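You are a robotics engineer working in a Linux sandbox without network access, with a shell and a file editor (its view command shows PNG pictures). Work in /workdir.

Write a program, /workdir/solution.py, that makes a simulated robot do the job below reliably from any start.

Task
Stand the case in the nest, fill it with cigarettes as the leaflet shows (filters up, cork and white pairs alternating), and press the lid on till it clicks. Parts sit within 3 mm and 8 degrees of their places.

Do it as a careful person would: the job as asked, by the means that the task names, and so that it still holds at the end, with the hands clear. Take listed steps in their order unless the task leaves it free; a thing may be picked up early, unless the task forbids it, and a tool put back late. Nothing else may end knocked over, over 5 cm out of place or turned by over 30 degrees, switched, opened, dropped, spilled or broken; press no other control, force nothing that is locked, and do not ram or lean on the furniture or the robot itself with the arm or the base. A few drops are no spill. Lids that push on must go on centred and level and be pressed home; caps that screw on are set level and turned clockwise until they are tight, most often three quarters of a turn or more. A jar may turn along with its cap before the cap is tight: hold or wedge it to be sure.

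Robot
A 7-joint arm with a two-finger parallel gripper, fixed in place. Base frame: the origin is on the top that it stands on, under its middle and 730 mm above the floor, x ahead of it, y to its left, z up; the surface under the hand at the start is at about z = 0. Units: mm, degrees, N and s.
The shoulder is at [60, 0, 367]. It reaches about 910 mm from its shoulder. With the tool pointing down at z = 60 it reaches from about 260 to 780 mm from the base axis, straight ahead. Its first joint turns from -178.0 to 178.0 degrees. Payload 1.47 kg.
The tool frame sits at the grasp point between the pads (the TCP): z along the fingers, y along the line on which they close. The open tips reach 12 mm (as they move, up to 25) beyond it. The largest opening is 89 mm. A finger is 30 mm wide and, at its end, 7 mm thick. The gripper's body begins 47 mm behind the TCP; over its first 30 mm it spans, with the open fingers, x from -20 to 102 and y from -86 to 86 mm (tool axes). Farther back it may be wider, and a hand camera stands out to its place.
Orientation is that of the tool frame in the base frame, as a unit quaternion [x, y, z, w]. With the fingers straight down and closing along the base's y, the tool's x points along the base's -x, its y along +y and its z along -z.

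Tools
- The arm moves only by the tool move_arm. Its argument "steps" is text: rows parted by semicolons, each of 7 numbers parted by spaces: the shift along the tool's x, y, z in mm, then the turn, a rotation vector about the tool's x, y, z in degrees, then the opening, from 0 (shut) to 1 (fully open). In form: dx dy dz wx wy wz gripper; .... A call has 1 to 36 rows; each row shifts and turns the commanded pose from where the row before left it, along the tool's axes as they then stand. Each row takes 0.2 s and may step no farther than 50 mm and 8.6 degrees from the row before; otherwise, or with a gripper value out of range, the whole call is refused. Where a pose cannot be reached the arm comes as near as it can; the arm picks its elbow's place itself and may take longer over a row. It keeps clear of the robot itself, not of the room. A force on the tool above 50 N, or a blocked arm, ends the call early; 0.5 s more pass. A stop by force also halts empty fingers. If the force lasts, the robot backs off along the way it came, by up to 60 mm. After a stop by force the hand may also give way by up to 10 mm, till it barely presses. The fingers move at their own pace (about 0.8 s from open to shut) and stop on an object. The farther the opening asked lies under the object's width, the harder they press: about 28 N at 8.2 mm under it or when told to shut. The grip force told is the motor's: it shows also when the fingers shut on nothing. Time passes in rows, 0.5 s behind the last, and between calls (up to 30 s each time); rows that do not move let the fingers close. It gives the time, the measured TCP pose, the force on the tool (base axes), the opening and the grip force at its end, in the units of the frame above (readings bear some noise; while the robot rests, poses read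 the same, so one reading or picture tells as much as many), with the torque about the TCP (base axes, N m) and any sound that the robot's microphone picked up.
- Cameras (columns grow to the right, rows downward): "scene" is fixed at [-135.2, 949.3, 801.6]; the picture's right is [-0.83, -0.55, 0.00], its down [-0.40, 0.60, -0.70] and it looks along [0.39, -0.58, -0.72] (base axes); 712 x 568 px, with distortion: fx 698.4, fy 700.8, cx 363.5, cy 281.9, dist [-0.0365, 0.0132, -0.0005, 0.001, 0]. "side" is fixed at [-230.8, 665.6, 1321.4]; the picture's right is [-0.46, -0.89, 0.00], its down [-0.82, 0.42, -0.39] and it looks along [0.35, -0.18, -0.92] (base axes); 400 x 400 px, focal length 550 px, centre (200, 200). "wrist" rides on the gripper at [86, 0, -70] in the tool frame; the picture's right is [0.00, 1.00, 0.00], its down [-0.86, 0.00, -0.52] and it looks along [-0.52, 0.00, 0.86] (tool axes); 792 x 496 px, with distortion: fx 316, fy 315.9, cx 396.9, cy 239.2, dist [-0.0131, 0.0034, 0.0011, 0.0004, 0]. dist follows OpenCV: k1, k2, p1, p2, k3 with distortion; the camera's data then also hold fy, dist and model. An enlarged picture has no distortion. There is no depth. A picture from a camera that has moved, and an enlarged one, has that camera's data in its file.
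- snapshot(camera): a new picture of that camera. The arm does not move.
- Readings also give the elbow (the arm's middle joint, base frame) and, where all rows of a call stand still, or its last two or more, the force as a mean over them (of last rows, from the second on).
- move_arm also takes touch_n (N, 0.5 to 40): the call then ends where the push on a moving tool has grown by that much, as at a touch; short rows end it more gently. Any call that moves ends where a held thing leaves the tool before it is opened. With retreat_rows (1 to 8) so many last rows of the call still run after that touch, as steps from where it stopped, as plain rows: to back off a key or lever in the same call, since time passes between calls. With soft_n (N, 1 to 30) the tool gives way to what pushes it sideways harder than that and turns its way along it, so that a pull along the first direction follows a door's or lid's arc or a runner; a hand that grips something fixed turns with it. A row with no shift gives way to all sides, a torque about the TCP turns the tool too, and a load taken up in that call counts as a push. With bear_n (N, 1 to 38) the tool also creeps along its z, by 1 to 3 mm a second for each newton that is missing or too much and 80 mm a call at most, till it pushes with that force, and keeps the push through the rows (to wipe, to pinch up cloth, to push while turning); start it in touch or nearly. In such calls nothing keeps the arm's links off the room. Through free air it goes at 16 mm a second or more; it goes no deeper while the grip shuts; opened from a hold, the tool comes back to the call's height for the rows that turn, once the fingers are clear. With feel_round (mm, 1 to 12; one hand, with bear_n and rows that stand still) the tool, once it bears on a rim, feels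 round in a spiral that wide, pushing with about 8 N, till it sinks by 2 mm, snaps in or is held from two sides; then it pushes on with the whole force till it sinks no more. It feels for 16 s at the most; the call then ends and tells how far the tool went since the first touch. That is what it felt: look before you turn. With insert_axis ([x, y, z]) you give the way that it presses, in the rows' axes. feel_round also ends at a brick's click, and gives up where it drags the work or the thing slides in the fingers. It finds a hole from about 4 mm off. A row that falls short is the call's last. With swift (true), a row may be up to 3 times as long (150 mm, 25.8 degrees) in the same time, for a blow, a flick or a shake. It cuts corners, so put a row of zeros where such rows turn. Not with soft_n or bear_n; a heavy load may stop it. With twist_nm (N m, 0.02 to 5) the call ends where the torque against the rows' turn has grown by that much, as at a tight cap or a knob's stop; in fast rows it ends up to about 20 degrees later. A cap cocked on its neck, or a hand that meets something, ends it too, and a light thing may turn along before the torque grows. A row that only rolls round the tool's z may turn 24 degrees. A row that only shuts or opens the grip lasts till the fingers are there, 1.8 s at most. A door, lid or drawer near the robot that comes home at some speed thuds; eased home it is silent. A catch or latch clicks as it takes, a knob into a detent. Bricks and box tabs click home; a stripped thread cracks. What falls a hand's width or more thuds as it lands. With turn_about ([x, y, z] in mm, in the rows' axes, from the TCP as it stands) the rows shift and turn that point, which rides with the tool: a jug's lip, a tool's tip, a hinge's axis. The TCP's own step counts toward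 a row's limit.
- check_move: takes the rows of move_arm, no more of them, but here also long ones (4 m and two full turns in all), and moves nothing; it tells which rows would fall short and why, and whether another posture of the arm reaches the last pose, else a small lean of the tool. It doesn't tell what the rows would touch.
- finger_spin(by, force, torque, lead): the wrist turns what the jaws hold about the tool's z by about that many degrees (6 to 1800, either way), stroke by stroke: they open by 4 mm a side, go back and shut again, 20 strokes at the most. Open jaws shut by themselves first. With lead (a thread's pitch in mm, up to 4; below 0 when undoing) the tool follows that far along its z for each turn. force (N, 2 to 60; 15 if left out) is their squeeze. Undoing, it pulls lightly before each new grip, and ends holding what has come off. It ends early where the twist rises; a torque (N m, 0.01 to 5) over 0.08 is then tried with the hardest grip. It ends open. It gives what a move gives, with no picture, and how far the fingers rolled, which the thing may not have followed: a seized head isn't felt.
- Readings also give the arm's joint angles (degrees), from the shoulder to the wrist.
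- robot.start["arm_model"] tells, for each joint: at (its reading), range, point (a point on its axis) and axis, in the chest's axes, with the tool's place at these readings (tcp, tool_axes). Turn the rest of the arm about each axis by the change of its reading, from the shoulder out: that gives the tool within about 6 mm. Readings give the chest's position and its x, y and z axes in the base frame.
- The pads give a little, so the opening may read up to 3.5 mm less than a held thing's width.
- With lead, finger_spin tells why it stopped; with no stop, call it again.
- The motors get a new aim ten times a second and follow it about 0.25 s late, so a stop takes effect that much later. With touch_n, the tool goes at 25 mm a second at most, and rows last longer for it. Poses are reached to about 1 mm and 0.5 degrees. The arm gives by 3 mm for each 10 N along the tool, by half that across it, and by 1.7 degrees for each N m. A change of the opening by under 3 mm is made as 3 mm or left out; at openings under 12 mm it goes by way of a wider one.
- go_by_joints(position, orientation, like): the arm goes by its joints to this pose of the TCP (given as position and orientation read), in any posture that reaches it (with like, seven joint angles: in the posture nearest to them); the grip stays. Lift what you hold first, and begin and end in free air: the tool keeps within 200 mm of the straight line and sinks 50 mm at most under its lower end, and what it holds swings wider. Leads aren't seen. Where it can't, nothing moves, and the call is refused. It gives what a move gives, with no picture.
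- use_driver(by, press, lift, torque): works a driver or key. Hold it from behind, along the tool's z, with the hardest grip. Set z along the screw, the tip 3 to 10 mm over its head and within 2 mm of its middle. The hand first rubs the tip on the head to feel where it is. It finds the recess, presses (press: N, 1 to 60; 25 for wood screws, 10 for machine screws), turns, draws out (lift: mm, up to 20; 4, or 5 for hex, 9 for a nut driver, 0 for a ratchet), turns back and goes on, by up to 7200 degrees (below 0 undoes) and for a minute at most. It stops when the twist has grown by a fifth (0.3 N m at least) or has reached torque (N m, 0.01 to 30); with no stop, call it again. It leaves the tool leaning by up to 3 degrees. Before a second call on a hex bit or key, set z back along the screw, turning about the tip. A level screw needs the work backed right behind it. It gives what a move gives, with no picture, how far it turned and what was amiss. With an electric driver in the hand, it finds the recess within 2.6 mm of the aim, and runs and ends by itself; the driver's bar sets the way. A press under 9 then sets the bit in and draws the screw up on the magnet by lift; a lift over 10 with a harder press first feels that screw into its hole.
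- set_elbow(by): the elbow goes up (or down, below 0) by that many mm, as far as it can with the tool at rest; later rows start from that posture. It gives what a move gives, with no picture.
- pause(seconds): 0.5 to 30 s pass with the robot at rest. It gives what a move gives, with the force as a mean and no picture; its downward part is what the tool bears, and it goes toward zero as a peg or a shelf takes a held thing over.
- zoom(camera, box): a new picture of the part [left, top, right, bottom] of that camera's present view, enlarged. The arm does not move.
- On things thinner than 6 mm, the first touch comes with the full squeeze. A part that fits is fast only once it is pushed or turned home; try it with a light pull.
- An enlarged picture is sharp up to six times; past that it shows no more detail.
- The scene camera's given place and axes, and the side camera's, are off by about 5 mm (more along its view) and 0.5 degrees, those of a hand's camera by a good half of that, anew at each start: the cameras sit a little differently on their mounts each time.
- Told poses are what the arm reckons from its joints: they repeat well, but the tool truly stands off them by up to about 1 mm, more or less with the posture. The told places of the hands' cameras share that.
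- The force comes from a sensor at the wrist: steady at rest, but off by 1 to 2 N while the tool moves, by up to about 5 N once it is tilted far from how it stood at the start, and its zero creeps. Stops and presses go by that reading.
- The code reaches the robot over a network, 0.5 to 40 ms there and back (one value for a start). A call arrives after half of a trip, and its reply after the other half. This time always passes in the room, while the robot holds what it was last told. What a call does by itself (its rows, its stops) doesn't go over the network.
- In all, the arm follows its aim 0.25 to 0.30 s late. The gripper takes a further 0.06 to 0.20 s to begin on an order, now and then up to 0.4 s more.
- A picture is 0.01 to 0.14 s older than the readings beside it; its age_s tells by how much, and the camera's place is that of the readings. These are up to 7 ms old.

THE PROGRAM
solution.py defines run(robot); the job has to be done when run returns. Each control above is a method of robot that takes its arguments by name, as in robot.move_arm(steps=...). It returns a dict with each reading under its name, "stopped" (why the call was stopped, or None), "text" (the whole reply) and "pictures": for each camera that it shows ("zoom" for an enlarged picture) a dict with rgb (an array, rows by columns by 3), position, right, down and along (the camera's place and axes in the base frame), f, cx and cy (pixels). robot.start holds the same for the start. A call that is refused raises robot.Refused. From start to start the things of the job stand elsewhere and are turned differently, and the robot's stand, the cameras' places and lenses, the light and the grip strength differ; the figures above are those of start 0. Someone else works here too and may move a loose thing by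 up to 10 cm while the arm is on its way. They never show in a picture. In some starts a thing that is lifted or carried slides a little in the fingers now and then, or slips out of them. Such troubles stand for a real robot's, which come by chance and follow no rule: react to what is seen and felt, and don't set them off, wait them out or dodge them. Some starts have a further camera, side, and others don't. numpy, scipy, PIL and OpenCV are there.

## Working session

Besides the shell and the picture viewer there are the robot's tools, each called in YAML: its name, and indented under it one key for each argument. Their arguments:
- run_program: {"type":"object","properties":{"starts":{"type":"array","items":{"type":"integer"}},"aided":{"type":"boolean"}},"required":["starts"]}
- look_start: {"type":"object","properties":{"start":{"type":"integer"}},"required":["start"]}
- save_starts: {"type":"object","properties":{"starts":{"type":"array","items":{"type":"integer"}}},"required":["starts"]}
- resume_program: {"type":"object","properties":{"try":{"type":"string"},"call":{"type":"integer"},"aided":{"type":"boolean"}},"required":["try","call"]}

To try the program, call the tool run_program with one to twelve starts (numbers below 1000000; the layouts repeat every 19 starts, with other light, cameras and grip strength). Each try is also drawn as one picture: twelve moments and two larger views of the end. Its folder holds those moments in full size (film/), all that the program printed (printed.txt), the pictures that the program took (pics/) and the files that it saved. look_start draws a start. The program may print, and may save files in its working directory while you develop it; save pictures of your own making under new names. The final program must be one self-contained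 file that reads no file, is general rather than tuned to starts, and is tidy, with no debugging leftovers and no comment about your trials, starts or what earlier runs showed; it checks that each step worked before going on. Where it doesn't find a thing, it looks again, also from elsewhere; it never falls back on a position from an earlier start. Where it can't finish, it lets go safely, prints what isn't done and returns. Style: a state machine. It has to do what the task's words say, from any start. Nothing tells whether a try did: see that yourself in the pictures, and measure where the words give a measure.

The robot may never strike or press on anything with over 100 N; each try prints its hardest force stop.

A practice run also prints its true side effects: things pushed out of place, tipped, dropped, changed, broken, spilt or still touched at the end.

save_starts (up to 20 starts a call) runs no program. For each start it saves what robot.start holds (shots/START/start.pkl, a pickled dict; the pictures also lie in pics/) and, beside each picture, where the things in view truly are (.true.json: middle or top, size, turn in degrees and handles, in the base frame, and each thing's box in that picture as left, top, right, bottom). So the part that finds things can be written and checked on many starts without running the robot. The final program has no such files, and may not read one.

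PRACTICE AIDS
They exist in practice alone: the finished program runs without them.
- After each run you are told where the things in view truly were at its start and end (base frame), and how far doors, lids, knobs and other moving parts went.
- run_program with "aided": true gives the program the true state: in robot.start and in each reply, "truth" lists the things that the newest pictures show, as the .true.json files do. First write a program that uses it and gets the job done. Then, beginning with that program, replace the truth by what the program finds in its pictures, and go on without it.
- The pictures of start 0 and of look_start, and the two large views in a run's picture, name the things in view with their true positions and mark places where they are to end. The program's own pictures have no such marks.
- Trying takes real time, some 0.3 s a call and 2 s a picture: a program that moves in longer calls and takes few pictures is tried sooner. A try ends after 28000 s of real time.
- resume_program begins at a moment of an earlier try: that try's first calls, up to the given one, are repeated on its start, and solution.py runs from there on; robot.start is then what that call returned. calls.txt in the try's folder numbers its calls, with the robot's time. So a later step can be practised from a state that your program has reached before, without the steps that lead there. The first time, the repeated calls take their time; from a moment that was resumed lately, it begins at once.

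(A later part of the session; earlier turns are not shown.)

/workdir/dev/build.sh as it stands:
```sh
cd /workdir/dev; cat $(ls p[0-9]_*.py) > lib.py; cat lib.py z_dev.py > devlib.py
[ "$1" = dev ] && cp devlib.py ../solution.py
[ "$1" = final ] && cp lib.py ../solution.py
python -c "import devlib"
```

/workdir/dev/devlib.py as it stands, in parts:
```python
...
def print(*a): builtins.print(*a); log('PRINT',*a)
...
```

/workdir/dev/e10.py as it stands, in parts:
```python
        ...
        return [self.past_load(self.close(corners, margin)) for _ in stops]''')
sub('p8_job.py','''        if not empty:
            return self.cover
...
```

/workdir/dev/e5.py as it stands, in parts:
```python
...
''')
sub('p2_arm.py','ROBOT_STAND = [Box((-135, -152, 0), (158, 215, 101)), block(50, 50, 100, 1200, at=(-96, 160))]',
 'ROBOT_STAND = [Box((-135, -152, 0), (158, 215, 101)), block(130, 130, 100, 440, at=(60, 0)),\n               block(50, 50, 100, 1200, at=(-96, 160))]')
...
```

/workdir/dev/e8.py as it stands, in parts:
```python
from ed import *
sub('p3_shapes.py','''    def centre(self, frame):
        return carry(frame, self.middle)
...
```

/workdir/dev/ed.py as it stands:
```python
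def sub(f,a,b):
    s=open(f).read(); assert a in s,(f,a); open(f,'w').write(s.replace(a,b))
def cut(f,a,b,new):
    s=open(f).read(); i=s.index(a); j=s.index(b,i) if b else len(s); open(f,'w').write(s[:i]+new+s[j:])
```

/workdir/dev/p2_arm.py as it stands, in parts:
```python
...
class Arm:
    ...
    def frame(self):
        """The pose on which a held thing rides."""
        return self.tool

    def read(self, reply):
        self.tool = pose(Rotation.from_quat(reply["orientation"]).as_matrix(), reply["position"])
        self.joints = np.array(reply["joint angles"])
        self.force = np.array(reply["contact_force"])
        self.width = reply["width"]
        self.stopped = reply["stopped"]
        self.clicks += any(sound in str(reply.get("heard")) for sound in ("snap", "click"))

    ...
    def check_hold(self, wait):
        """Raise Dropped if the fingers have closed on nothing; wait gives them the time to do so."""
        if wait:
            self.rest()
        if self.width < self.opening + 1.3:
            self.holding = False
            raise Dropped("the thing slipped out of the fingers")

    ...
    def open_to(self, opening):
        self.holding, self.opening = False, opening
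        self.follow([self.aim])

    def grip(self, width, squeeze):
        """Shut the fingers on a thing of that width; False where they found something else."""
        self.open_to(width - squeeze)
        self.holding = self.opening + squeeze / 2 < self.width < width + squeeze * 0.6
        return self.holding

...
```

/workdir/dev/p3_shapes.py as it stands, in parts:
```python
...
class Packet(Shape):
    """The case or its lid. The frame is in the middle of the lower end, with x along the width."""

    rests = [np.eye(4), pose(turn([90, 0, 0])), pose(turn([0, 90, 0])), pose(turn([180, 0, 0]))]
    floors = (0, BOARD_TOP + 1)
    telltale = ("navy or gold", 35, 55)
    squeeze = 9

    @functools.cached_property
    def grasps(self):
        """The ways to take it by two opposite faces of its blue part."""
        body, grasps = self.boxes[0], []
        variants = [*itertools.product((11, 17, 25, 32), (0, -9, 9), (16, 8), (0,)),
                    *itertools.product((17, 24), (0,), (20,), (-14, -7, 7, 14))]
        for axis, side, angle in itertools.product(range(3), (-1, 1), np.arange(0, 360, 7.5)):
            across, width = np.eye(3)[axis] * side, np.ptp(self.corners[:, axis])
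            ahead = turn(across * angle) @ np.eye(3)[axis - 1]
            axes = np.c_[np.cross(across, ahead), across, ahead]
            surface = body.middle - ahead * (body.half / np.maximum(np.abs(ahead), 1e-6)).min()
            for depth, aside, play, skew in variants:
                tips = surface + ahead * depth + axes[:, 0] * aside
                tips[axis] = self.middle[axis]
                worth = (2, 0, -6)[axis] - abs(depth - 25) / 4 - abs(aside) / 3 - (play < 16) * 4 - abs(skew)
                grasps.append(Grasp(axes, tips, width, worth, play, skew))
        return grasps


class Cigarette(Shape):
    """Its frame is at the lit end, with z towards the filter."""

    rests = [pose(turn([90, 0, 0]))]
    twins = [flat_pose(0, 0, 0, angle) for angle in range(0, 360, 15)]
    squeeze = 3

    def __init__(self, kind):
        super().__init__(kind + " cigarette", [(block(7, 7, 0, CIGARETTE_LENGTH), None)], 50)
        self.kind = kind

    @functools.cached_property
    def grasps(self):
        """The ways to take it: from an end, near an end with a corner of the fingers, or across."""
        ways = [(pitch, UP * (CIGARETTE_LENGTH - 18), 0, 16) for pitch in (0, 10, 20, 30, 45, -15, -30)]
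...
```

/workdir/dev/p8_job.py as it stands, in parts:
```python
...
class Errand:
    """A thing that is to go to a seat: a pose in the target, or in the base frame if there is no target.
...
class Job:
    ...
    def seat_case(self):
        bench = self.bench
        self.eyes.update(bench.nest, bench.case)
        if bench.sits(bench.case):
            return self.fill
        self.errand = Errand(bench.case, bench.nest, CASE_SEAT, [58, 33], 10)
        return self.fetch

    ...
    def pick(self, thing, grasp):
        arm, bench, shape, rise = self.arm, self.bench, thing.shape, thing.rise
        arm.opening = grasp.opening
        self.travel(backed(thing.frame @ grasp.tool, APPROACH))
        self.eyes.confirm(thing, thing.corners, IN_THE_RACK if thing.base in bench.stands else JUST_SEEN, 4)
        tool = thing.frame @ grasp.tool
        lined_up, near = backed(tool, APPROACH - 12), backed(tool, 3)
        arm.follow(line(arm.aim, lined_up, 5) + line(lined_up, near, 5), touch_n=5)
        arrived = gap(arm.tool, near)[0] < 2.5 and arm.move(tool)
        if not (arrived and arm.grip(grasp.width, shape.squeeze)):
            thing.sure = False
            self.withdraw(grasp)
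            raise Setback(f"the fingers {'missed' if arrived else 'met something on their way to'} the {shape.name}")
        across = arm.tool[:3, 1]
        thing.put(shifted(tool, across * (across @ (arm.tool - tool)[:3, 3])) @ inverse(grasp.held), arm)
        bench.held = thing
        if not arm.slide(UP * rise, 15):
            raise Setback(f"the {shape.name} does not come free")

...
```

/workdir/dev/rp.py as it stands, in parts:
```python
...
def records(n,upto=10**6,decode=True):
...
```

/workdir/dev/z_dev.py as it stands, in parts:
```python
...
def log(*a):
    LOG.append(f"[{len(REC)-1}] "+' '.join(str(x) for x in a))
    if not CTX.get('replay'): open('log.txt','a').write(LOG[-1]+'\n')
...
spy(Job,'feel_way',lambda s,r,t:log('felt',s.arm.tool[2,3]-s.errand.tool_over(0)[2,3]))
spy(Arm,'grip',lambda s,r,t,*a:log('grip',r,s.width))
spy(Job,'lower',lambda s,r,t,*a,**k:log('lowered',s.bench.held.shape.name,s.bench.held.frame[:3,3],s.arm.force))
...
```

```bash
cd /workdir/dev && grep -n "def filter_end" -A16 p4_vision.py; python - <<'E'
import rp,glob,os,re
n=0;bad=[];emp=[]
for f in sorted(glob.glob('/workdir/runs/03[23]*/log.txt')):
    run=f.split('/')[3]; R=rp.records(run,decode=False)
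    for i,(name,k,r) in enumerate(R):
        if name=='move_arm' and 'width' in r:
            a=float(k['steps'].split()[-1])*88.9
            if 4<a<6 or 60<a<66 or 24<a<28:
                n+=1
                if r['width']>a+1.3 and r['gripper_force']<2.5: bad.append((run[4:],i,round(a,1),r['width'],r['gripper_force'],(r['stopped'] or '')[:25]))
                if r['width']<=a+1.3: emp.append((round(r['width']-a,1),r['gripper_force']))
print(n,len(bad)); print(*bad[:30],sep='\n'); print(emp)
E
```

```text
470:def filter_end(frame, views, others):
471-    """From -1 to 1: whether the end of a cigarette's filter is white, as it has to be; 0 if no view shows it."""
472-    spots = carry(frame, [UP * CIGARETTE_LENGTH + level(angle) * 1.2 for angle in range(0, 360, 45)])
473-    rays = [view.frame[:3, 3] - spots[0] for view in views]
474-    evidence = [view.sample("paper", view.project(spots)).mean() for view, ray in zip(views, rays)
475-                if ray @ frame[:3, 2] > 0.35 * np.linalg.norm(ray) and view.shows(spots, blinds=others).all()]
476-    return max(evidence, default=0)
477-
478-
479-def merit(shape, fit, views, others):
480-    """How good a fit is, which is a pose and its share of good edges: 3 at the most."""
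481-    return 2 * fit[1] + match(shape, fit[0], views, others)
482-
483-
484-def open_merit(shape, fit, views, others):
485-    """The merit of a fit for a thing that is out of the fingers' shade, where a filter's end has to show white."""
486-    flaw = min(0, filter_end(fit[0], views, others)) if isinstance(shape, Cigarette) else 0
3525 1
('start47248', 236, 5.0, 7.6, 1.3, 'stopped in row 10: the he')
[(0.1, 0.0), (0.1, 0.1), (0.1, 0.0), (-0.3, 0.1), (-0.3, 0.1), (-0.3, 0.0), (-0.3, 0.1), (-0.3, 0.2), (-0.3, 0.0), (-0.3, 0.1), (-0.3, 0.0), (-0.3, 0.2), (-0.3, 0.1), (-0.3, 0.0), (-0.3, 0.1), (-0.3, 0.1), (-0.3, 0.1), (-0.3, 0.1), (-0.3, 0.1), (-0.3, 0.0), (-0.3, 0.0), (-0.3, 0.1), (-0.3, 0.1), (-0.3, 0.0), (-0.3, 0.1), (-0.3, 0.1), (-0.3, 0.1), (-0.3, 0.0), (-0.3, 0.2), (-0.3, 0.0), (-0.3, 0.0), (-0.3, 0.1), (-0.3, 0.0), (-0.3, 0.1), (-0.3, 0.1), (-0.3, 0.1), (-0.3, 0.1), (-0.3, 0.0), (-0.3, 0.0), (-0.3, 0.1), (-0.3, 0.2), (-0.3, 0.2), (-0.3, 0.0), (-0.3, 0.0), (-0.3, 0.1), (-0.3, 0.0), (-0.3, 0.2), (-0.3, 0.2), (-0.3, 0.1), (-0.3, 0.0), (-0.3, 0.0), (-0.3, 0.1), (-0.3, 0.1), (-0.3, 0.1), (-0.3, 0.1), (-0.3, 0.0), (-0.3, 0.1), (-0.3, 0.1), (0.4, 0.1), (0.4, 0.1), (0.4, 0.0), (0.4, 0.0), (0.4, 0.0), (0.4, 0.0), (0.4, 0.0), (0.4, 0.0), (0.4, 0.0), (0.4, 0.1), (0.4, 0.1), (0.4, 0.0), (0.4, 0.0), (0.4, 0.1), (0.4, 0.0), (0.4, 0.0), (0.4, 0.0), (0.4, 0.1), (0.4, 0.0), (0.4, 0.0), (0.4, 0.0), (0.4, 0.1), (0.4, 0.1), (0.4, 0.1), (0.4, 0.1), (0.4, 0.1), (0.4, 0.1), (0.4, 0.1), (0.4, 0.1), (0.4, 0.1), (0.4, 0.1), (0.4, 0.1), (0.4, 0.1), (0.4, 0.0), (0.4, 0.0), (0.4, 0.0), (0.4, 0.1), (0.4, 0.1), (0.4, 0.1), (0.4, 0.1), (-0.3, 0.1), (-0.3, 0.0), (-0.3, 0.1), (-0.3, 0.0), (-0.3, 0.1), (0.4, 0.1), (0.4, 0.0), (0.4, 0.1), (0.4, 0.2), (0.4, 0.0), (0.4, 0.0), (-0.0, 0.0), (-0.0, 0.0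), (-0.0, 0.2), (-0.5, 0.0), (-0.5, 0.1), (-0.5, 0.1), (-0.5, 0.1), (-0.5, 0.1), (-0.5, 0.0), (-0.5, 0.1), (-0.5, 0.0), (-0.5, 0.0), (-0.5, 0.0), (-0.0, 0.1), (-0.0, 0.1), (-0.0, 0.0), (-0.0, 0.1), (-0.0, 0.0), (-0.5, 0.0), (-0.5, 0.1), (-0.5, 0.0), (-0.5, 0.0), (-0.5, 0.1), (-0.5, 0.0), (-0.5, 0.1), (-0.5, 0.1), (-0.5, 0.0), (-0.5, 0.2), (-0.5, 0.0), (-0.5, 0.0), (-0.5, 0.1), (-0.5, 0.2), (-0.5, 0.1), (-0.5, 0.1), (-0.5, 0.1), (-0.5, 0.1), (-0.5, 0.0), (-0.5, 0.0), (-0.5, 0.0), (-0.5, 0.0), (-0.5, 0.1), (-0.5, 0.0), (-0.5, 0.1), (-0.5, 0.0), (-0.5, 0.1), (-0.5, 0.0), (-0.5, 0.0), (-0.5, 0.0), (-0.5, 0.2), (-0.5, 0.1), (-0.5, 0.1), (-0.5, 0.1), (-0.5, 0.1), (-0.5, 0.0), (0.4, 0.1), (0.4, 0.1), (0.4, 0.1), (0.4, 0.0), (0.4, 0.0), (0.4, 0.1), (0.4, 0.1), (0.4, 0.1), (0.4, 0.0), (0.4, 0.1), (0.4, 0.1), (0.4, 0.0), (0.4, 0.1), (0.4, 0.0), (0.4, 0.1), (0.4, 0.1), (0.4, 0.1), (0.4, 0.1), (0.4, 0.1), (0.4, 0.1), (0.4, 0.0), (0.4, 0.0), (0.4, 0.1), (0.4, 0.0), (0.4, 0.0), (0.4, 0.0), (0.4, 0.1), (0.4, 0.1), (0.4, 0.2), (0.4, 0.0), (0.4, 0.1), (0.4, 0.1), (0.4, 0.1), (0.4, 0.1), (0.4, 0.1), (0.4, 0.0), (0.4, 0.1), (0.4, 0.0), (0.4, 0.0), (0.4, 0.0), (0.4, 0.0), (0.4, 0.1), (0.4, 0.1), (0.4, 0.0), (0.4, 0.0), (0.4, 0.1), (0.4, 0.1), (0.4, 0.0), (0.4, 0.0), (0.4, 0.0), (0.4, 0.0), (0.4, 0.1), (0.4, 0.0), (0.4, 0.0), (0.4, 0.1), (-0.1, 0.0), (-0.1, 0.1), (-0.1, 0.1), (-0.1, 0.2), (-0.3, 0.1), (-0.3, 0.1), (-0.3, 0.0), (-0.3, 0.1), (-0.3, 0.2), (-0.3, 0.1), (-0.3, 0.1), (-0.3, 0.1), (-0.3, 0.2), (-0.3, 0.0), (-0.3, 0.1), (-0.3, 0.1), (-0.3, 0.0), (-0.3, 0.0), (-0.3, 0.0), (-0.3, 0.2), (-0.3, 0.0), (-0.3, 0.0), (-0.3, 0.0), (-0.3, 0.0), (-0.3, 0.1), (-0.3, 0.1), (-0.3, 0.1), (-0.3, 0.0), (-0.3, 0.1), (-1.1, 0.1), (-1.1, 0.1), (-1.1, 0.1), (-1.1, 0.1), (-1.1, 0.1), (-1.1, 0.1), (-1.1,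 0.1), (-1.1, 0.1), (-1.1, 0.1), (-1.1, 0.0), (-1.1, 0.1), (-1.1, 0.1), (-1.1, 0.1), (-1.1, 0.0), (-1.1, 0.1), (-1.1, 0.2), (-1.1, 0.0), (-1.1, 0.1), (-1.1, 0.0), (-1.1, 0.0), (-1.1, 0.1), (-1.1, 0.0), (-1.1, 0.1), (-0.1, 0.1), (-0.1, 0.1), (-0.1, 0.1), (-0.1, 0.2), (-0.1, 0.1), (-0.1, 0.0), (-0.1, 0.2), (-0.1, 0.0), (-0.3, 0.1), (-0.3, 0.1), (-0.3, 0.1), (-0.3, 0.0), (-0.3, 0.1), (-0.3, 0.0), (-0.3, 0.1), (-0.3, 0.1), (-0.3, 0.1), (-0.3, 0.0), (-0.3, 0.1), (-0.3, 0.1), (-0.3, 0.2), (-0.3, 0.1), (-0.3, 0.1), (-0.3, 0.0), (-0.3, 0.1), (-0.3, 0.1), (-0.3, 0.1), (-0.3, 0.1), (-0.3, 0.0), (0.5, 0.1), (0.5, 0.2), (0.5, 0.0), (-0.6, 0.0), (-0.6, 0.0), (-0.6, 0.1), (-0.6, 0.1), (-0.6, 0.0), (-0.6, 0.0), (-0.6, 0.0), (-0.6, 0.0), (-0.6, 0.1), (-0.6, 0.1), (-1.2, 0.1), (-1.2, 0.1), (-1.2, 0.0), (-1.2, 0.0), (-1.2, 0.1), (-1.2, 0.0), (-1.2, 0.0), (-1.2, 0.0), (0.1, 0.1), (0.1, 0.0), (0.1, 0.1), (0.1, 0.1), (0.1, 0.0), (0.1, 0.1), (0.1, 0.0), (0.1, 0.1), (0.1, 0.0), (-0.6, 0.2), (-0.6, 0.0), (-0.6, 0.1), (-0.6, 0.0), (-0.6, 0.0), (-0.6, 0.1), (-0.6, 0.0), (-0.6, 0.1), (-0.6, 0.0), (-0.6, 0.0), (-0.6, 0.2), (-0.6, 0.0), (-0.6, 0.1), (-0.6, 0.1), (-0.6, 0.0), (-0.6, 0.0), (-0.6, 0.0), (-0.6, 0.2), (-0.6, 0.2), (-0.6, 0.2), (-0.6, 0.1), (-0.6, 0.0), (-0.6, 0.1), (-0.6, 0.1), (-0.6, 0.1), (-0.6, 0.1), (-0.6, 0.0), (-0.6, 0.0), (-0.6, 0.1), (-0.6, 0.0), (-0.6, 0.1), (-0.6, 0.1), (-0.6, 0.2), (-0.6, 0.0), (-0.6, 0.1), (-0.6, 0.0), (-0.2, 0.1), (-0.2, 0.0), (-0.2, 0.1), (-0.2, 0.0), (-0.2, 0.1), (-0.2, 0.0), (-0.2, 0.0), (-0.2, 0.1), (-0.2, 0.1), (-0.0, 0.0), (-0.0, 0.0), (-0.0, 0.1), (0.4, 0.1), (0.4, 0.0), (0.4, 0.1), (0.4, 0.0), (0.4, 0.0), (0.4, 0.0), (0.4, 0.1), (0.4, 0.0), (0.4, 0.1), (0.4, 0.0), (0.4, 0.0), (0.4, 0.1), (0.4, 0.0), (0.4, 0.0), (0.4, 0.2), (0.4, 0.0), (0.4, 0.1), (0.4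, 0.0), (0.4, 0.0), (0.4, 0.0), (0.4, 0.1), (0.4, 0.1), (0.4, 0.1), (0.4, 0.0), (0.4, 0.2), (-0.0, 0.0), (-0.0, 0.2), (-0.4, 0.1), (-0.4, 0.2), (-0.4, 0.1), (0.4, 0.0), (0.4, 0.0), (0.4, 0.0), (0.4, 0.1), (0.4, 0.0), (0.4, 0.1), (0.4, 0.1), (0.4, 0.0), (0.4, 0.1), (0.4, 0.0), (0.4, 0.0), (0.4, 0.1), (0.4, 0.1), (0.4, 0.0), (0.4, 0.0), (-0.4, 0.1), (-0.4, 0.0), (-0.4, 0.0), (-0.4, 0.1), (-0.4, 0.0), (-0.4, 0.0), (-0.2, 0.1), (-0.2, 0.0), (-0.2, 0.0), (-0.2, 0.1), (-0.2, 0.1), (-0.2, 0.1), (-0.2, 0.0), (-0.2, 0.0), (-0.2, 0.0), (-0.2, 0.1), (-0.2, 0.2), (-0.2, 0.1), (-0.2, 0.0), (-0.2, 0.0), (-0.2, 0.1), (-0.2, 0.2), (-0.2, 0.1), (-0.2, 0.1), (-0.2, 0.1), (-0.2, 0.1), (-0.2, 0.1), (-0.2, 0.1), (-0.2, 0.0), (-0.2, 0.1), (-0.2, 0.1), (-0.2, 0.1), (-0.2, 0.1), (-0.2, 0.0), (-0.2, 0.1), (-0.2, 0.1), (-0.2, 0.1), (-0.2, 0.1), (-0.2, 0.1), (-0.2, 0.0), (-0.2, 0.1), (-0.2, 0.0), (-0.2, 0.0), (-0.2, 0.1), (-0.2, 0.0), (-0.2, 0.1), (-0.2, 0.1), (-0.2, 0.1), (-0.2, 0.0), (-0.2, 0.1), (-0.2, 0.1), (-0.2, 0.0), (-0.2, 0.0), (-0.2, 0.0), (-0.2, 0.1), (-0.2, 0.1), (-0.2, 0.0), (-0.2, 0.1), (-0.2, 0.0), (-0.2, 0.0), (-0.0, 0.1), (-0.0, 0.1), (-0.0, 0.1), (-0.3, 0.0), (-0.3, 0.1), (-0.3, 0.0), (-0.3, 0.0), (-0.3, 0.2), (-0.3, 0.1), (-0.3, 0.1), (-0.3, 0.0), (-0.3, 0.1), (-0.3, 0.1), (-0.3, 0.0), (-0.3, 0.0), (-0.3, 0.0), (-0.3, 0.1), (-0.3, 0.1), (-0.3, 0.1), (-0.3, 0.1), (-0.3, 0.1), (-0.3, 0.1), (-0.3, 0.1), (-0.3, 0.0), (-0.3, 0.0), (-0.3, 0.1), (-0.3, 0.2), (-0.3, 0.1), (-0.3, 0.1), (-0.3, 0.0), (-0.3, 0.1), (-0.3, 0.0), (-0.3, 0.0), (-0.3, 0.1), (-0.3, 0.0), (-0.3, 0.0), (-0.3, 0.0), (-0.3, 0.1), (-0.3, 0.0), (-0.3, 0.1), (-0.3, 0.1), (-0.3, 0.1), (-0.3, 0.0), (-0.3, 0.0), (-0.3, 0.1), (-0.3, 0.2), (-0.3, 0.0), (-0.3, 0.0), (-0.3, 0.2), (-0.3, 0.1), (-0.3, 0.0), (-0.3, 0.0), (-0.3, 0.1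), (-0.3, 0.0), (-0.3, 0.0), (0.4, 0.2), (0.4, 0.1), (0.4, 0.1), (0.4, 0.0), (-0.5, 0.0), (-0.5, 0.1), (-0.5, 0.1), (-0.5, 0.0), (-0.5, 0.2), (-0.5, 0.1), (-0.5, 0.0), (-0.5, 0.1), (-0.5, 0.1), (-0.5, 0.0), (-0.5, 0.0), (-0.5, 0.1), (-0.5, 0.0), (-0.5, 0.1), (-0.5, 0.1), (-0.5, 0.1), (-0.5, 0.1), (-0.5, 0.0), (-0.5, 0.1), (-0.5, 0.1), (-0.5, 0.0), (-0.5, 0.0), (-0.5, 0.0), (-0.5, 0.2), (-0.5, 0.0), (-0.5, 0.0), (-0.5, 0.1), (-0.5, 0.0), (-0.5, 0.0), (-0.5, 0.1), (-0.5, 0.0), (-0.5, 0.0), (-0.5, 0.2), (-0.5, 0.1), (-0.5, 0.1), (-0.5, 0.1), (-0.5, 0.1), (-0.5, 0.0), (-0.5, 0.0), (-0.5, 0.0), (-0.5, 0.0), (-0.5, 0.2), (-0.5, 0.0), (-0.5, 0.1), (-0.5, 0.0), (-0.5, 0.1), (-0.5, 0.1), (-0.5, 0.0), (-0.5, 0.1), (-0.5, 0.1), (-0.5, 0.0), (-0.3, 0.2), (-0.3, 0.0), (-0.3, 0.1), (-0.3, 0.0), (-0.3, 0.0), (-0.3, 0.1), (-0.3, 0.0), (-0.3, 0.1), (-0.3, 0.1), (-0.3, 0.1), (-0.3, 0.1), (-0.3, 0.2), (-0.3, 0.1), (-0.3, 0.1), (-0.3, 0.1), (-0.3, 0.1), (-0.3, 0.1), (-0.3, 0.0), (-0.3, 0.1), (-0.3, 0.1), (-0.3, 0.0), (-0.3, 0.1), (-0.3, 0.0), (-0.3, 0.0), (-0.3, 0.1), (-0.3, 0.2), (-0.3, 0.0), (-0.3, 0.0), (-0.3, 0.0), (-0.3, 0.0), (-0.3, 0.0), (-0.3, 0.0), (-0.3, 0.0), (-0.3, 0.2), (-0.3, 0.1), (-0.3, 0.1), (-0.3, 0.2), (-0.3, 0.0), (-0.3, 0.0), (-0.3, 0.0), (-0.3, 0.2), (-0.3, 0.1), (-0.3, 0.1), (-0.3, 0.0), (-0.3, 0.1), (-0.3, 0.1), (-0.3, 0.1), (-0.3, 0.1), (-0.3, 0.0), (-0.3, 0.0), (-0.3, 0.1), (-0.3, 0.1), (-0.3, 0.2), (-0.3, 0.0), (-0.3, 0.1), (-0.0, 0.0), (-0.0, 0.1), (-0.0, 0.1), (-0.0, 0.0), (-0.0, 0.2), (-0.0, 0.1), (-0.0, 0.0), (-0.0, 0.0), (-0.0, 0.2), (0.5, 0.0), (0.5, 0.0), (0.5, 0.2), (-0.4, 0.1), (-0.4, 0.2), (-0.4, 0.0), (-0.4, 0.0), (-0.4, 0.1), (-0.4, 0.1), (-0.4, 0.0), (-0.4, 0.2), (-0.4, 0.0), (-0.4, 0.0), (-0.1, 0.1), (-0.1, 0.1), (-0.1, 0.1), (-0.1, 0.0), (-0.1, 0.1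), (-0.4, 0.1), (-0.4, 0.0), (-0.4, 0.1), (-0.4, 0.0), (-0.4, 0.0), (-0.4, 0.0), (-0.4, 0.1), (-0.4, 0.0), (-0.4, 0.1), (-0.4, 0.0), (-0.4, 0.0), (-0.4, 0.0), (-0.4, 0.1), (-0.4, 0.1), (-0.4, 0.2), (-0.4, 0.0), (-0.4, 0.1), (-0.4, 0.1), (-0.4, 0.0), (-0.4, 0.0), (-0.4, 0.0), (-0.4, 0.0), (-0.4, 0.1), (-0.4, 0.1), (-0.4, 0.1), (-0.4, 0.0), (-0.4, 0.0), (-0.4, 0.0), (-0.4, 0.1), (-0.4, 0.1), (-0.4, 0.1), (-0.4, 0.2), (-0.4, 0.1), (-0.4, 0.1), (-0.4, 0.0), (-0.4, 0.1), (0.5, 0.0), (0.5, 0.0), (0.5, 0.1), (-0.2, 0.1), (-0.2, 0.0), (-0.2, 0.2), (-0.2, 0.0), (-0.2, 0.1), (-0.2, 0.1), (-0.2, 0.0), (-0.2, 0.0), (-0.2, 0.0), (-0.2, 0.1), (-0.2, 0.2), (-0.2, 0.0), (-0.2, 0.1), (-0.2, 0.1), (-0.2, 0.0), (-0.2, 0.0), (-0.2, 0.1), (-0.2, 0.0), (-0.2, 0.0), (-0.2, 0.0), (-0.2, 0.1), (-0.2, 0.1), (-0.2, 0.0), (-0.2, 0.1), (-0.2, 0.2), (-0.2, 0.0), (-0.2, 0.0), (-0.2, 0.1), (-0.2, 0.1), (-0.2, 0.1), (-0.2, 0.0), (-0.2, 0.0), (-0.2, 0.0), (-0.2, 0.1), (-0.2, 0.0), (-0.2, 0.1), (-0.2, 0.2), (-0.2, 0.1), (-0.2, 0.0), (-0.2, 0.0), (-0.2, 0.1), (-0.2, 0.0), (-0.2, 0.1), (-0.2, 0.1), (-0.2, 0.1), (0.1, 0.0), (0.1, 0.0), (0.1, 0.0), (0.1, 0.0), (0.1, 0.1), (0.1, 0.1), (-0.3, 0.1), (-0.3, 0.1), (-0.3, 0.0), (-0.3, 0.0), (-0.3, 0.1), (-0.3, 0.0), (-0.3, 0.0), (-0.3, 0.1), (-0.3, 0.0), (-0.3, 0.0), (-0.3, 0.0), (-0.3, 0.1), (-0.3, 0.1), (-0.3, 0.1), (-0.3, 0.0), (-0.3, 0.1), (-0.3, 0.0), (-0.3, 0.1), (-0.3, 0.0), (-0.3, 0.0), (-0.3, 0.0), (-0.3, 0.0), (-0.3, 0.2), (-0.3, 0.1), (-0.3, 0.1), (-0.3, 0.0), (-0.3, 0.0), (-0.3, 0.1), (-0.3, 0.2), (-0.3, 0.0), (-0.3, 0.1), (-0.3, 0.1), (-0.3, 0.2), (-0.3, 0.1), (-0.3, 0.0), (-0.3, 0.1), (-0.3, 0.0), (-0.3, 0.0), (-0.3, 0.0), (-0.3, 0.1), (-0.3, 0.1), (-0.3, 0.1), (-0.3, 0.2), (-0.3, 0.1), (-0.3, 0.0), (-0.3, 0.0), (-0.3, 0.1), (-0.3, 0.0), (-0.3, 0.1),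 (-0.3, 0.0), (-0.3, 0.1), (-0.3, 0.0), (-0.3, 0.0), (-0.3, 0.0), (0.1, 0.1), (0.1, 0.0), (0.1, 0.1), (-0.5, 0.1), (-0.5, 0.0), (-0.5, 0.1), (-0.5, 0.0), (-0.5, 0.0), (-0.5, 0.0), (-0.5, 0.0), (-0.5, 0.1), (-0.5, 0.1), (-0.5, 0.2), (-0.5, 0.1), (-0.5, 0.0), (-0.5, 0.1), (-0.5, 0.0), (-0.5, 0.0), (-0.5, 0.0), (-0.5, 0.1), (-0.5, 0.0), (-0.5, 0.1), (-0.5, 0.0), (-0.5, 0.0), (-0.5, 0.2), (-0.5, 0.0), (-0.5, 0.1), (-0.5, 0.0), (0.1, 0.1), (0.1, 0.1), (0.1, 0.1), (0.1, 0.1), (0.1, 0.1), (-0.5, 0.1), (-0.5, 0.2), (-0.5, 0.0), (-0.5, 0.1), (-0.5, 0.2), (-0.5, 0.1), (-0.5, 0.1), (-0.5, 0.1), (-0.5, 0.0), (-0.5, 0.0), (-0.5, 0.0), (-0.5, 0.0), (-0.5, 0.1), (-0.5, 0.0), (-0.5, 0.0), (-0.5, 0.0), (-0.5, 0.0), (-0.5, 0.1), (-0.5, 0.1), (-0.5, 0.1), (-0.5, 0.0), (-0.2, 0.1), (-0.2, 0.1), (-0.2, 0.0), (-0.2, 0.0), (-0.2, 0.1), (-0.2, 0.1), (-0.2, 0.0), (-0.2, 0.0), (-0.2, 0.0), (-0.2, 0.1), (-0.2, 0.2), (-0.2, 0.2), (-0.2, 0.1), (-0.2, 0.2), (-0.2, 0.0), (-0.2, 0.0), (-0.2, 0.0), (-0.2, 0.0), (-0.2, 0.1), (-0.2, 0.1), (-0.2, 0.1), (-0.2, 0.0), (-0.2, 0.0), (-0.2, 0.1), (-0.2, 0.0), (-0.2, 0.0), (-0.2, 0.0), (-0.2, 0.1), (-0.2, 0.0), (-0.2, 0.1), (-0.2, 0.1), (-0.2, 0.1), (-0.2, 0.0), (-0.2, 0.2), (-0.2, 0.0), (-0.2, 0.0), (-0.2, 0.0), (-0.2, 0.0), (-0.2, 0.1), (-0.2, 0.2), (-0.2, 0.0), (-0.2, 0.0), (-0.2, 0.1), (-0.2, 0.0), (-0.2, 0.0), (-0.2, 0.1), (-0.2, 0.0), (-0.2, 0.0), (-0.2, 0.0), (-0.2, 0.1), (-0.2, 0.1), (-0.2, 0.0), (-0.2, 0.1), (-0.2, 0.1), (-0.2, 0.2), (-0.1, 0.0), (-0.1, 0.1), (-0.1, 0.0), (-0.1, 0.0), (-0.4, 0.1), (-0.4, 0.1), (-0.4, 0.0), (-0.4, 0.2), (-0.4, 0.0), (-0.4, 0.0), (-0.4, 0.0), (-0.4, 0.0), (-0.4, 0.1), (-0.4, 0.1), (-0.4, 0.0), (-0.4, 0.1), (-0.4, 0.0), (-0.4, 0.1), (-0.4, 0.0), (-0.4, 0.0), (-0.4, 0.1), (-0.4, 0.2), (-0.4, 0.1), (-0.4, 0.1), (-0.4, 0.0), (-0.4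, 0.0), (-0.4, 0.3), (-0.4, 0.1), (-0.4, 0.0), (-0.4, 0.0), (-0.4, 0.0), (-0.4, 0.2), (-0.4, 0.1), (-0.4, 0.1), (-0.4, 0.1), (-0.4, 0.0), (-0.4, 0.1), (-0.4, 0.0), (-0.4, 0.1), (-0.4, 0.0), (-0.4, 0.0), (-0.4, 0.1), (-0.4, 0.0), (-0.4, 0.1), (-0.4, 0.1), (-0.4, 0.1), (-0.4, 0.1), (-0.4, 0.1), (-0.4, 0.1), (-0.4, 0.0), (-0.4, 0.1), (-0.4, 0.1), (-0.4, 0.1), (-0.4, 0.0), (-0.4, 0.2), (-0.0, 0.1), (-0.0, 0.1), (-0.0, 0.2), (-0.4, 0.2), (-0.4, 0.0), (-0.4, 0.1), (-0.4, 0.0), (-0.4, 0.1), (-0.4, 0.1), (-0.4, 0.1), (-0.4, 0.0), (-0.4, 0.0), (-0.4, 0.2), (-0.4, 0.0), (-0.4, 0.0), (-0.4, 0.0), (-0.4, 0.0), (-0.4, 0.1), (-0.4, 0.1), (-0.4, 0.1), (-0.4, 0.1), (-0.4, 0.0), (-0.4, 0.0), (-0.4, 0.1), (-0.4, 0.1), (-0.4, 0.1), (-0.4, 0.0), (-0.4, 0.0), (-0.4, 0.0), (-0.4, 0.0), (-0.4, 0.1), (-0.4, 0.2), (-0.4, 0.1), (-0.4, 0.0), (-0.4, 0.0), (-0.4, 0.1), (-0.4, 0.1), (-0.4, 0.1), (-0.4, 0.0), (-0.4, 0.1), (-0.4, 0.1), (-0.4, 0.0), (-0.4, 0.1), (-0.4, 0.1), (-0.4, 0.1), (-0.4, 0.1), (-0.4, 0.1), (-0.4, 0.0), (-0.4, 0.2), (-0.4, 0.0), (-0.4, 0.1), (-0.4, 0.0), (-0.4, 0.1), (-0.4, 0.1), (-0.0, 0.0), (-0.0, 0.0), (-0.0, 0.0), (-0.0, 0.1), (-0.5, 0.1), (-0.5, 0.1), (-0.5, 0.1), (-0.5, 0.1), (-0.5, 0.2), (-0.5, 0.0), (-0.5, 0.1), (-0.5, 0.1), (-0.5, 0.0), (-0.5, 0.0), (-0.5, 0.1), (-0.5, 0.1), (-0.5, 0.2), (-0.5, 0.0), (-0.5, 0.1), (-0.5, 0.0), (-0.5, 0.0), (-0.5, 0.2), (-0.5, 0.0), (-0.5, 0.0), (-0.5, 0.0), (-0.5, 0.1), (-0.5, 0.0), (-0.5, 0.1), (-0.5, 0.0), (-0.5, 0.1), (-0.5, 0.1), (-0.5, 0.1), (-0.5, 0.1), (-0.5, 0.0), (-0.5, 0.1), (-0.5, 0.0), (-0.5, 0.1), (-0.5, 0.0), (-0.5, 0.1), (-0.5, 0.2), (-0.5, 0.1), (-0.5, 0.1), (-0.5, 0.0), (-0.5, 0.0), (-0.5, 0.0), (-0.5, 0.1), (-0.5, 0.1), (-0.5, 0.1), (-0.5, 0.2), (-0.5, 0.2), (-0.5, 0.1), (-0.5, 0.0), (-0.5, 0.1), (-0.5, 0.1), (-0.5, 0.1),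 (-0.0, 0.1), (-0.0, 0.0), (-0.0, 0.1), (-0.4, 0.0), (-0.4, 0.0), (-0.4, 0.2), (-0.4, 0.1), (-0.4, 0.1), (-0.6, 0.0), (-0.6, 0.1), (-0.6, 0.1), (-0.6, 0.0), (-0.4, 0.1), (-0.4, 0.2), (-0.4, 0.1), (-0.4, 0.0), (-0.4, 0.1), (-0.4, 0.0), (-0.4, 0.2), (-0.4, 0.0), (-0.0, 0.0), (-0.0, 0.1), (-0.0, 0.0), (-0.0, 0.1), (-0.0, 0.1), (-0.4, 0.0), (-0.4, 0.1), (-0.4, 0.1), (-0.4, 0.1), (-0.4, 0.1), (-0.4, 0.1), (-0.4, 0.1), (-0.4, 0.0), (-0.4, 0.0), (-0.4, 0.1), (-0.4, 0.0), (-0.4, 0.0), (-0.4, 0.0), (-0.4, 0.0), (-0.4, 0.1), (-0.2, 0.0), (-0.2, 0.0), (-0.2, 0.1), (-0.2, 0.0), (-0.2, 0.0), (-0.0, 0.0), (-0.0, 0.1), (-0.0, 0.1), (-0.4, 0.1), (-0.4, 0.2), (-0.4, 0.0), (-0.4, 0.1), (-0.4, 0.1), (-0.4, 0.0), (-0.4, 0.1), (-0.4, 0.1), (-0.4, 0.1), (-0.4, 0.1), (-0.4, 0.1), (-0.4, 0.0), (-0.4, 0.1), (-0.4, 0.1), (-0.4, 0.0), (-0.4, 0.1), (-0.4, 0.0), (-0.4, 0.1), (-0.4, 0.1), (-0.4, 0.1), (-0.4, 0.1), (-0.4, 0.0), (-0.4, 0.1), (-0.4, 0.2), (0.1, 0.0), (0.1, 0.1), (0.1, 0.1), (0.1, 0.0), (-0.6, 0.1), (-0.6, 0.0), (-0.6, 0.0), (-0.6, 0.1), (-0.6, 0.1), (-0.6, 0.0), (-0.6, 0.0), (-0.6, 0.2), (-0.6, 0.1), (-0.6, 0.0), (-0.6, 0.0), (-0.6, 0.1), (-0.6, 0.1), (-0.6, 0.0), (-0.6, 0.0), (-0.6, 0.0), (-0.6, 0.1), (-0.6, 0.1), (-0.6, 0.1), (-0.6, 0.2), (-0.6, 0.1), (-0.6, 0.0), (-0.6, 0.0), (-0.6, 0.0), (-0.6, 0.0), (-0.6, 0.0), (-0.6, 0.0), (-0.6, 0.0), (-0.6, 0.1), (-0.6, 0.1), (-0.6, 0.0), (-0.6, 0.1), (-0.6, 0.0), (-0.6, 0.1), (-0.6, 0.1), (-0.6, 0.0), (-0.6, 0.1), (-0.6, 0.1), (-0.6, 0.0), (-0.6, 0.1), (-0.6, 0.0), (-0.6, 0.1), (-0.6, 0.1), (-0.6, 0.2), (-0.6, 0.1), (-0.6, 0.0), (-0.6, 0.1), (-0.6, 0.0), (-0.6, 0.0), (-0.6, 0.1), (-0.6, 0.1)]
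```

```bash
cd /workdir/dev && python - <<'E'
from ed import *
sub('p2_arm.py','''        self.width = reply["width"]
''','''        self.width, self.grip_force = reply["width"], reply["gripper_force"]
''')
sub('p2_arm.py','''        return self.tool

    def read''','''        return self.tool

    @property
    def empty(self):
        """Whether the fingers have got to the opening that was asked without meeting anything."""
        return self.width < self.opening + 1.3 and self.grip_force < 1

    def read''')
sub('p2_arm.py','''        if self.width < self.opening + 1.3:
            self.holding = False''','''        if self.empty:
            self.holding = False''')
sub('p2_arm.py','''    def grip(self, width, squeeze):
        """Shut the fingers on a thing of that width; False where they found something else."""
        self.open_to(width - squeeze)
        self.holding = self.opening + squeeze / 2 < self.width < width + squeeze * 0.6''','''    def grip(self, width, squeeze, slack):
        """Shut the fingers on a thing of that width; False where they found nothing, or more than slack beyond it."""
        self.open_to(width - squeeze)
        self.holding = not self.empty and self.width < width + slack''')
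sub('p3_shapes.py','''    """The case or its lid. The frame is in the middle of the lower end, with x along the width."""
''','''    """The case or its lid. The frame is in the middle of the lower end, with x along the width.

    It is held lightly, since a lid that has been dented no longer fits."""
''')
sub('p3_shapes.py','    squeeze = 9\n','    squeeze, slack = 4.5, 5\n')
sub('p3_shapes.py','    squeeze = 3\n','    squeeze, slack = 3, 1.8\n')
sub('p8_job.py','arm.grip(grasp.width, shape.squeeze)','arm.grip(grasp.width, shape.squeeze, shape.slack)')
sub('p8_job.py','''            return self.fill
        self.errand = Errand(bench.case''','''            return self.fill
        self.inspected = False
        self.errand = Errand(bench.case''')
sub('z_dev.py',"log('grip',r,s.width))","log('grip',r,s.grip_force,s.width))")
E
awk 'length>120' p[0-9]*.py; sh build.sh dev; python -c "
print([(s,s%19) for s in (46734,47248,50013,50527,51041,51555,52069,52583,53097,53611)])"
```

```text
[(46734, 13), (47248, 14), (50013, 5), (50527, 6), (51041, 7), (51555, 8), (52069, 9), (52583, 10), (53097, 11), (53611, 12)]
```

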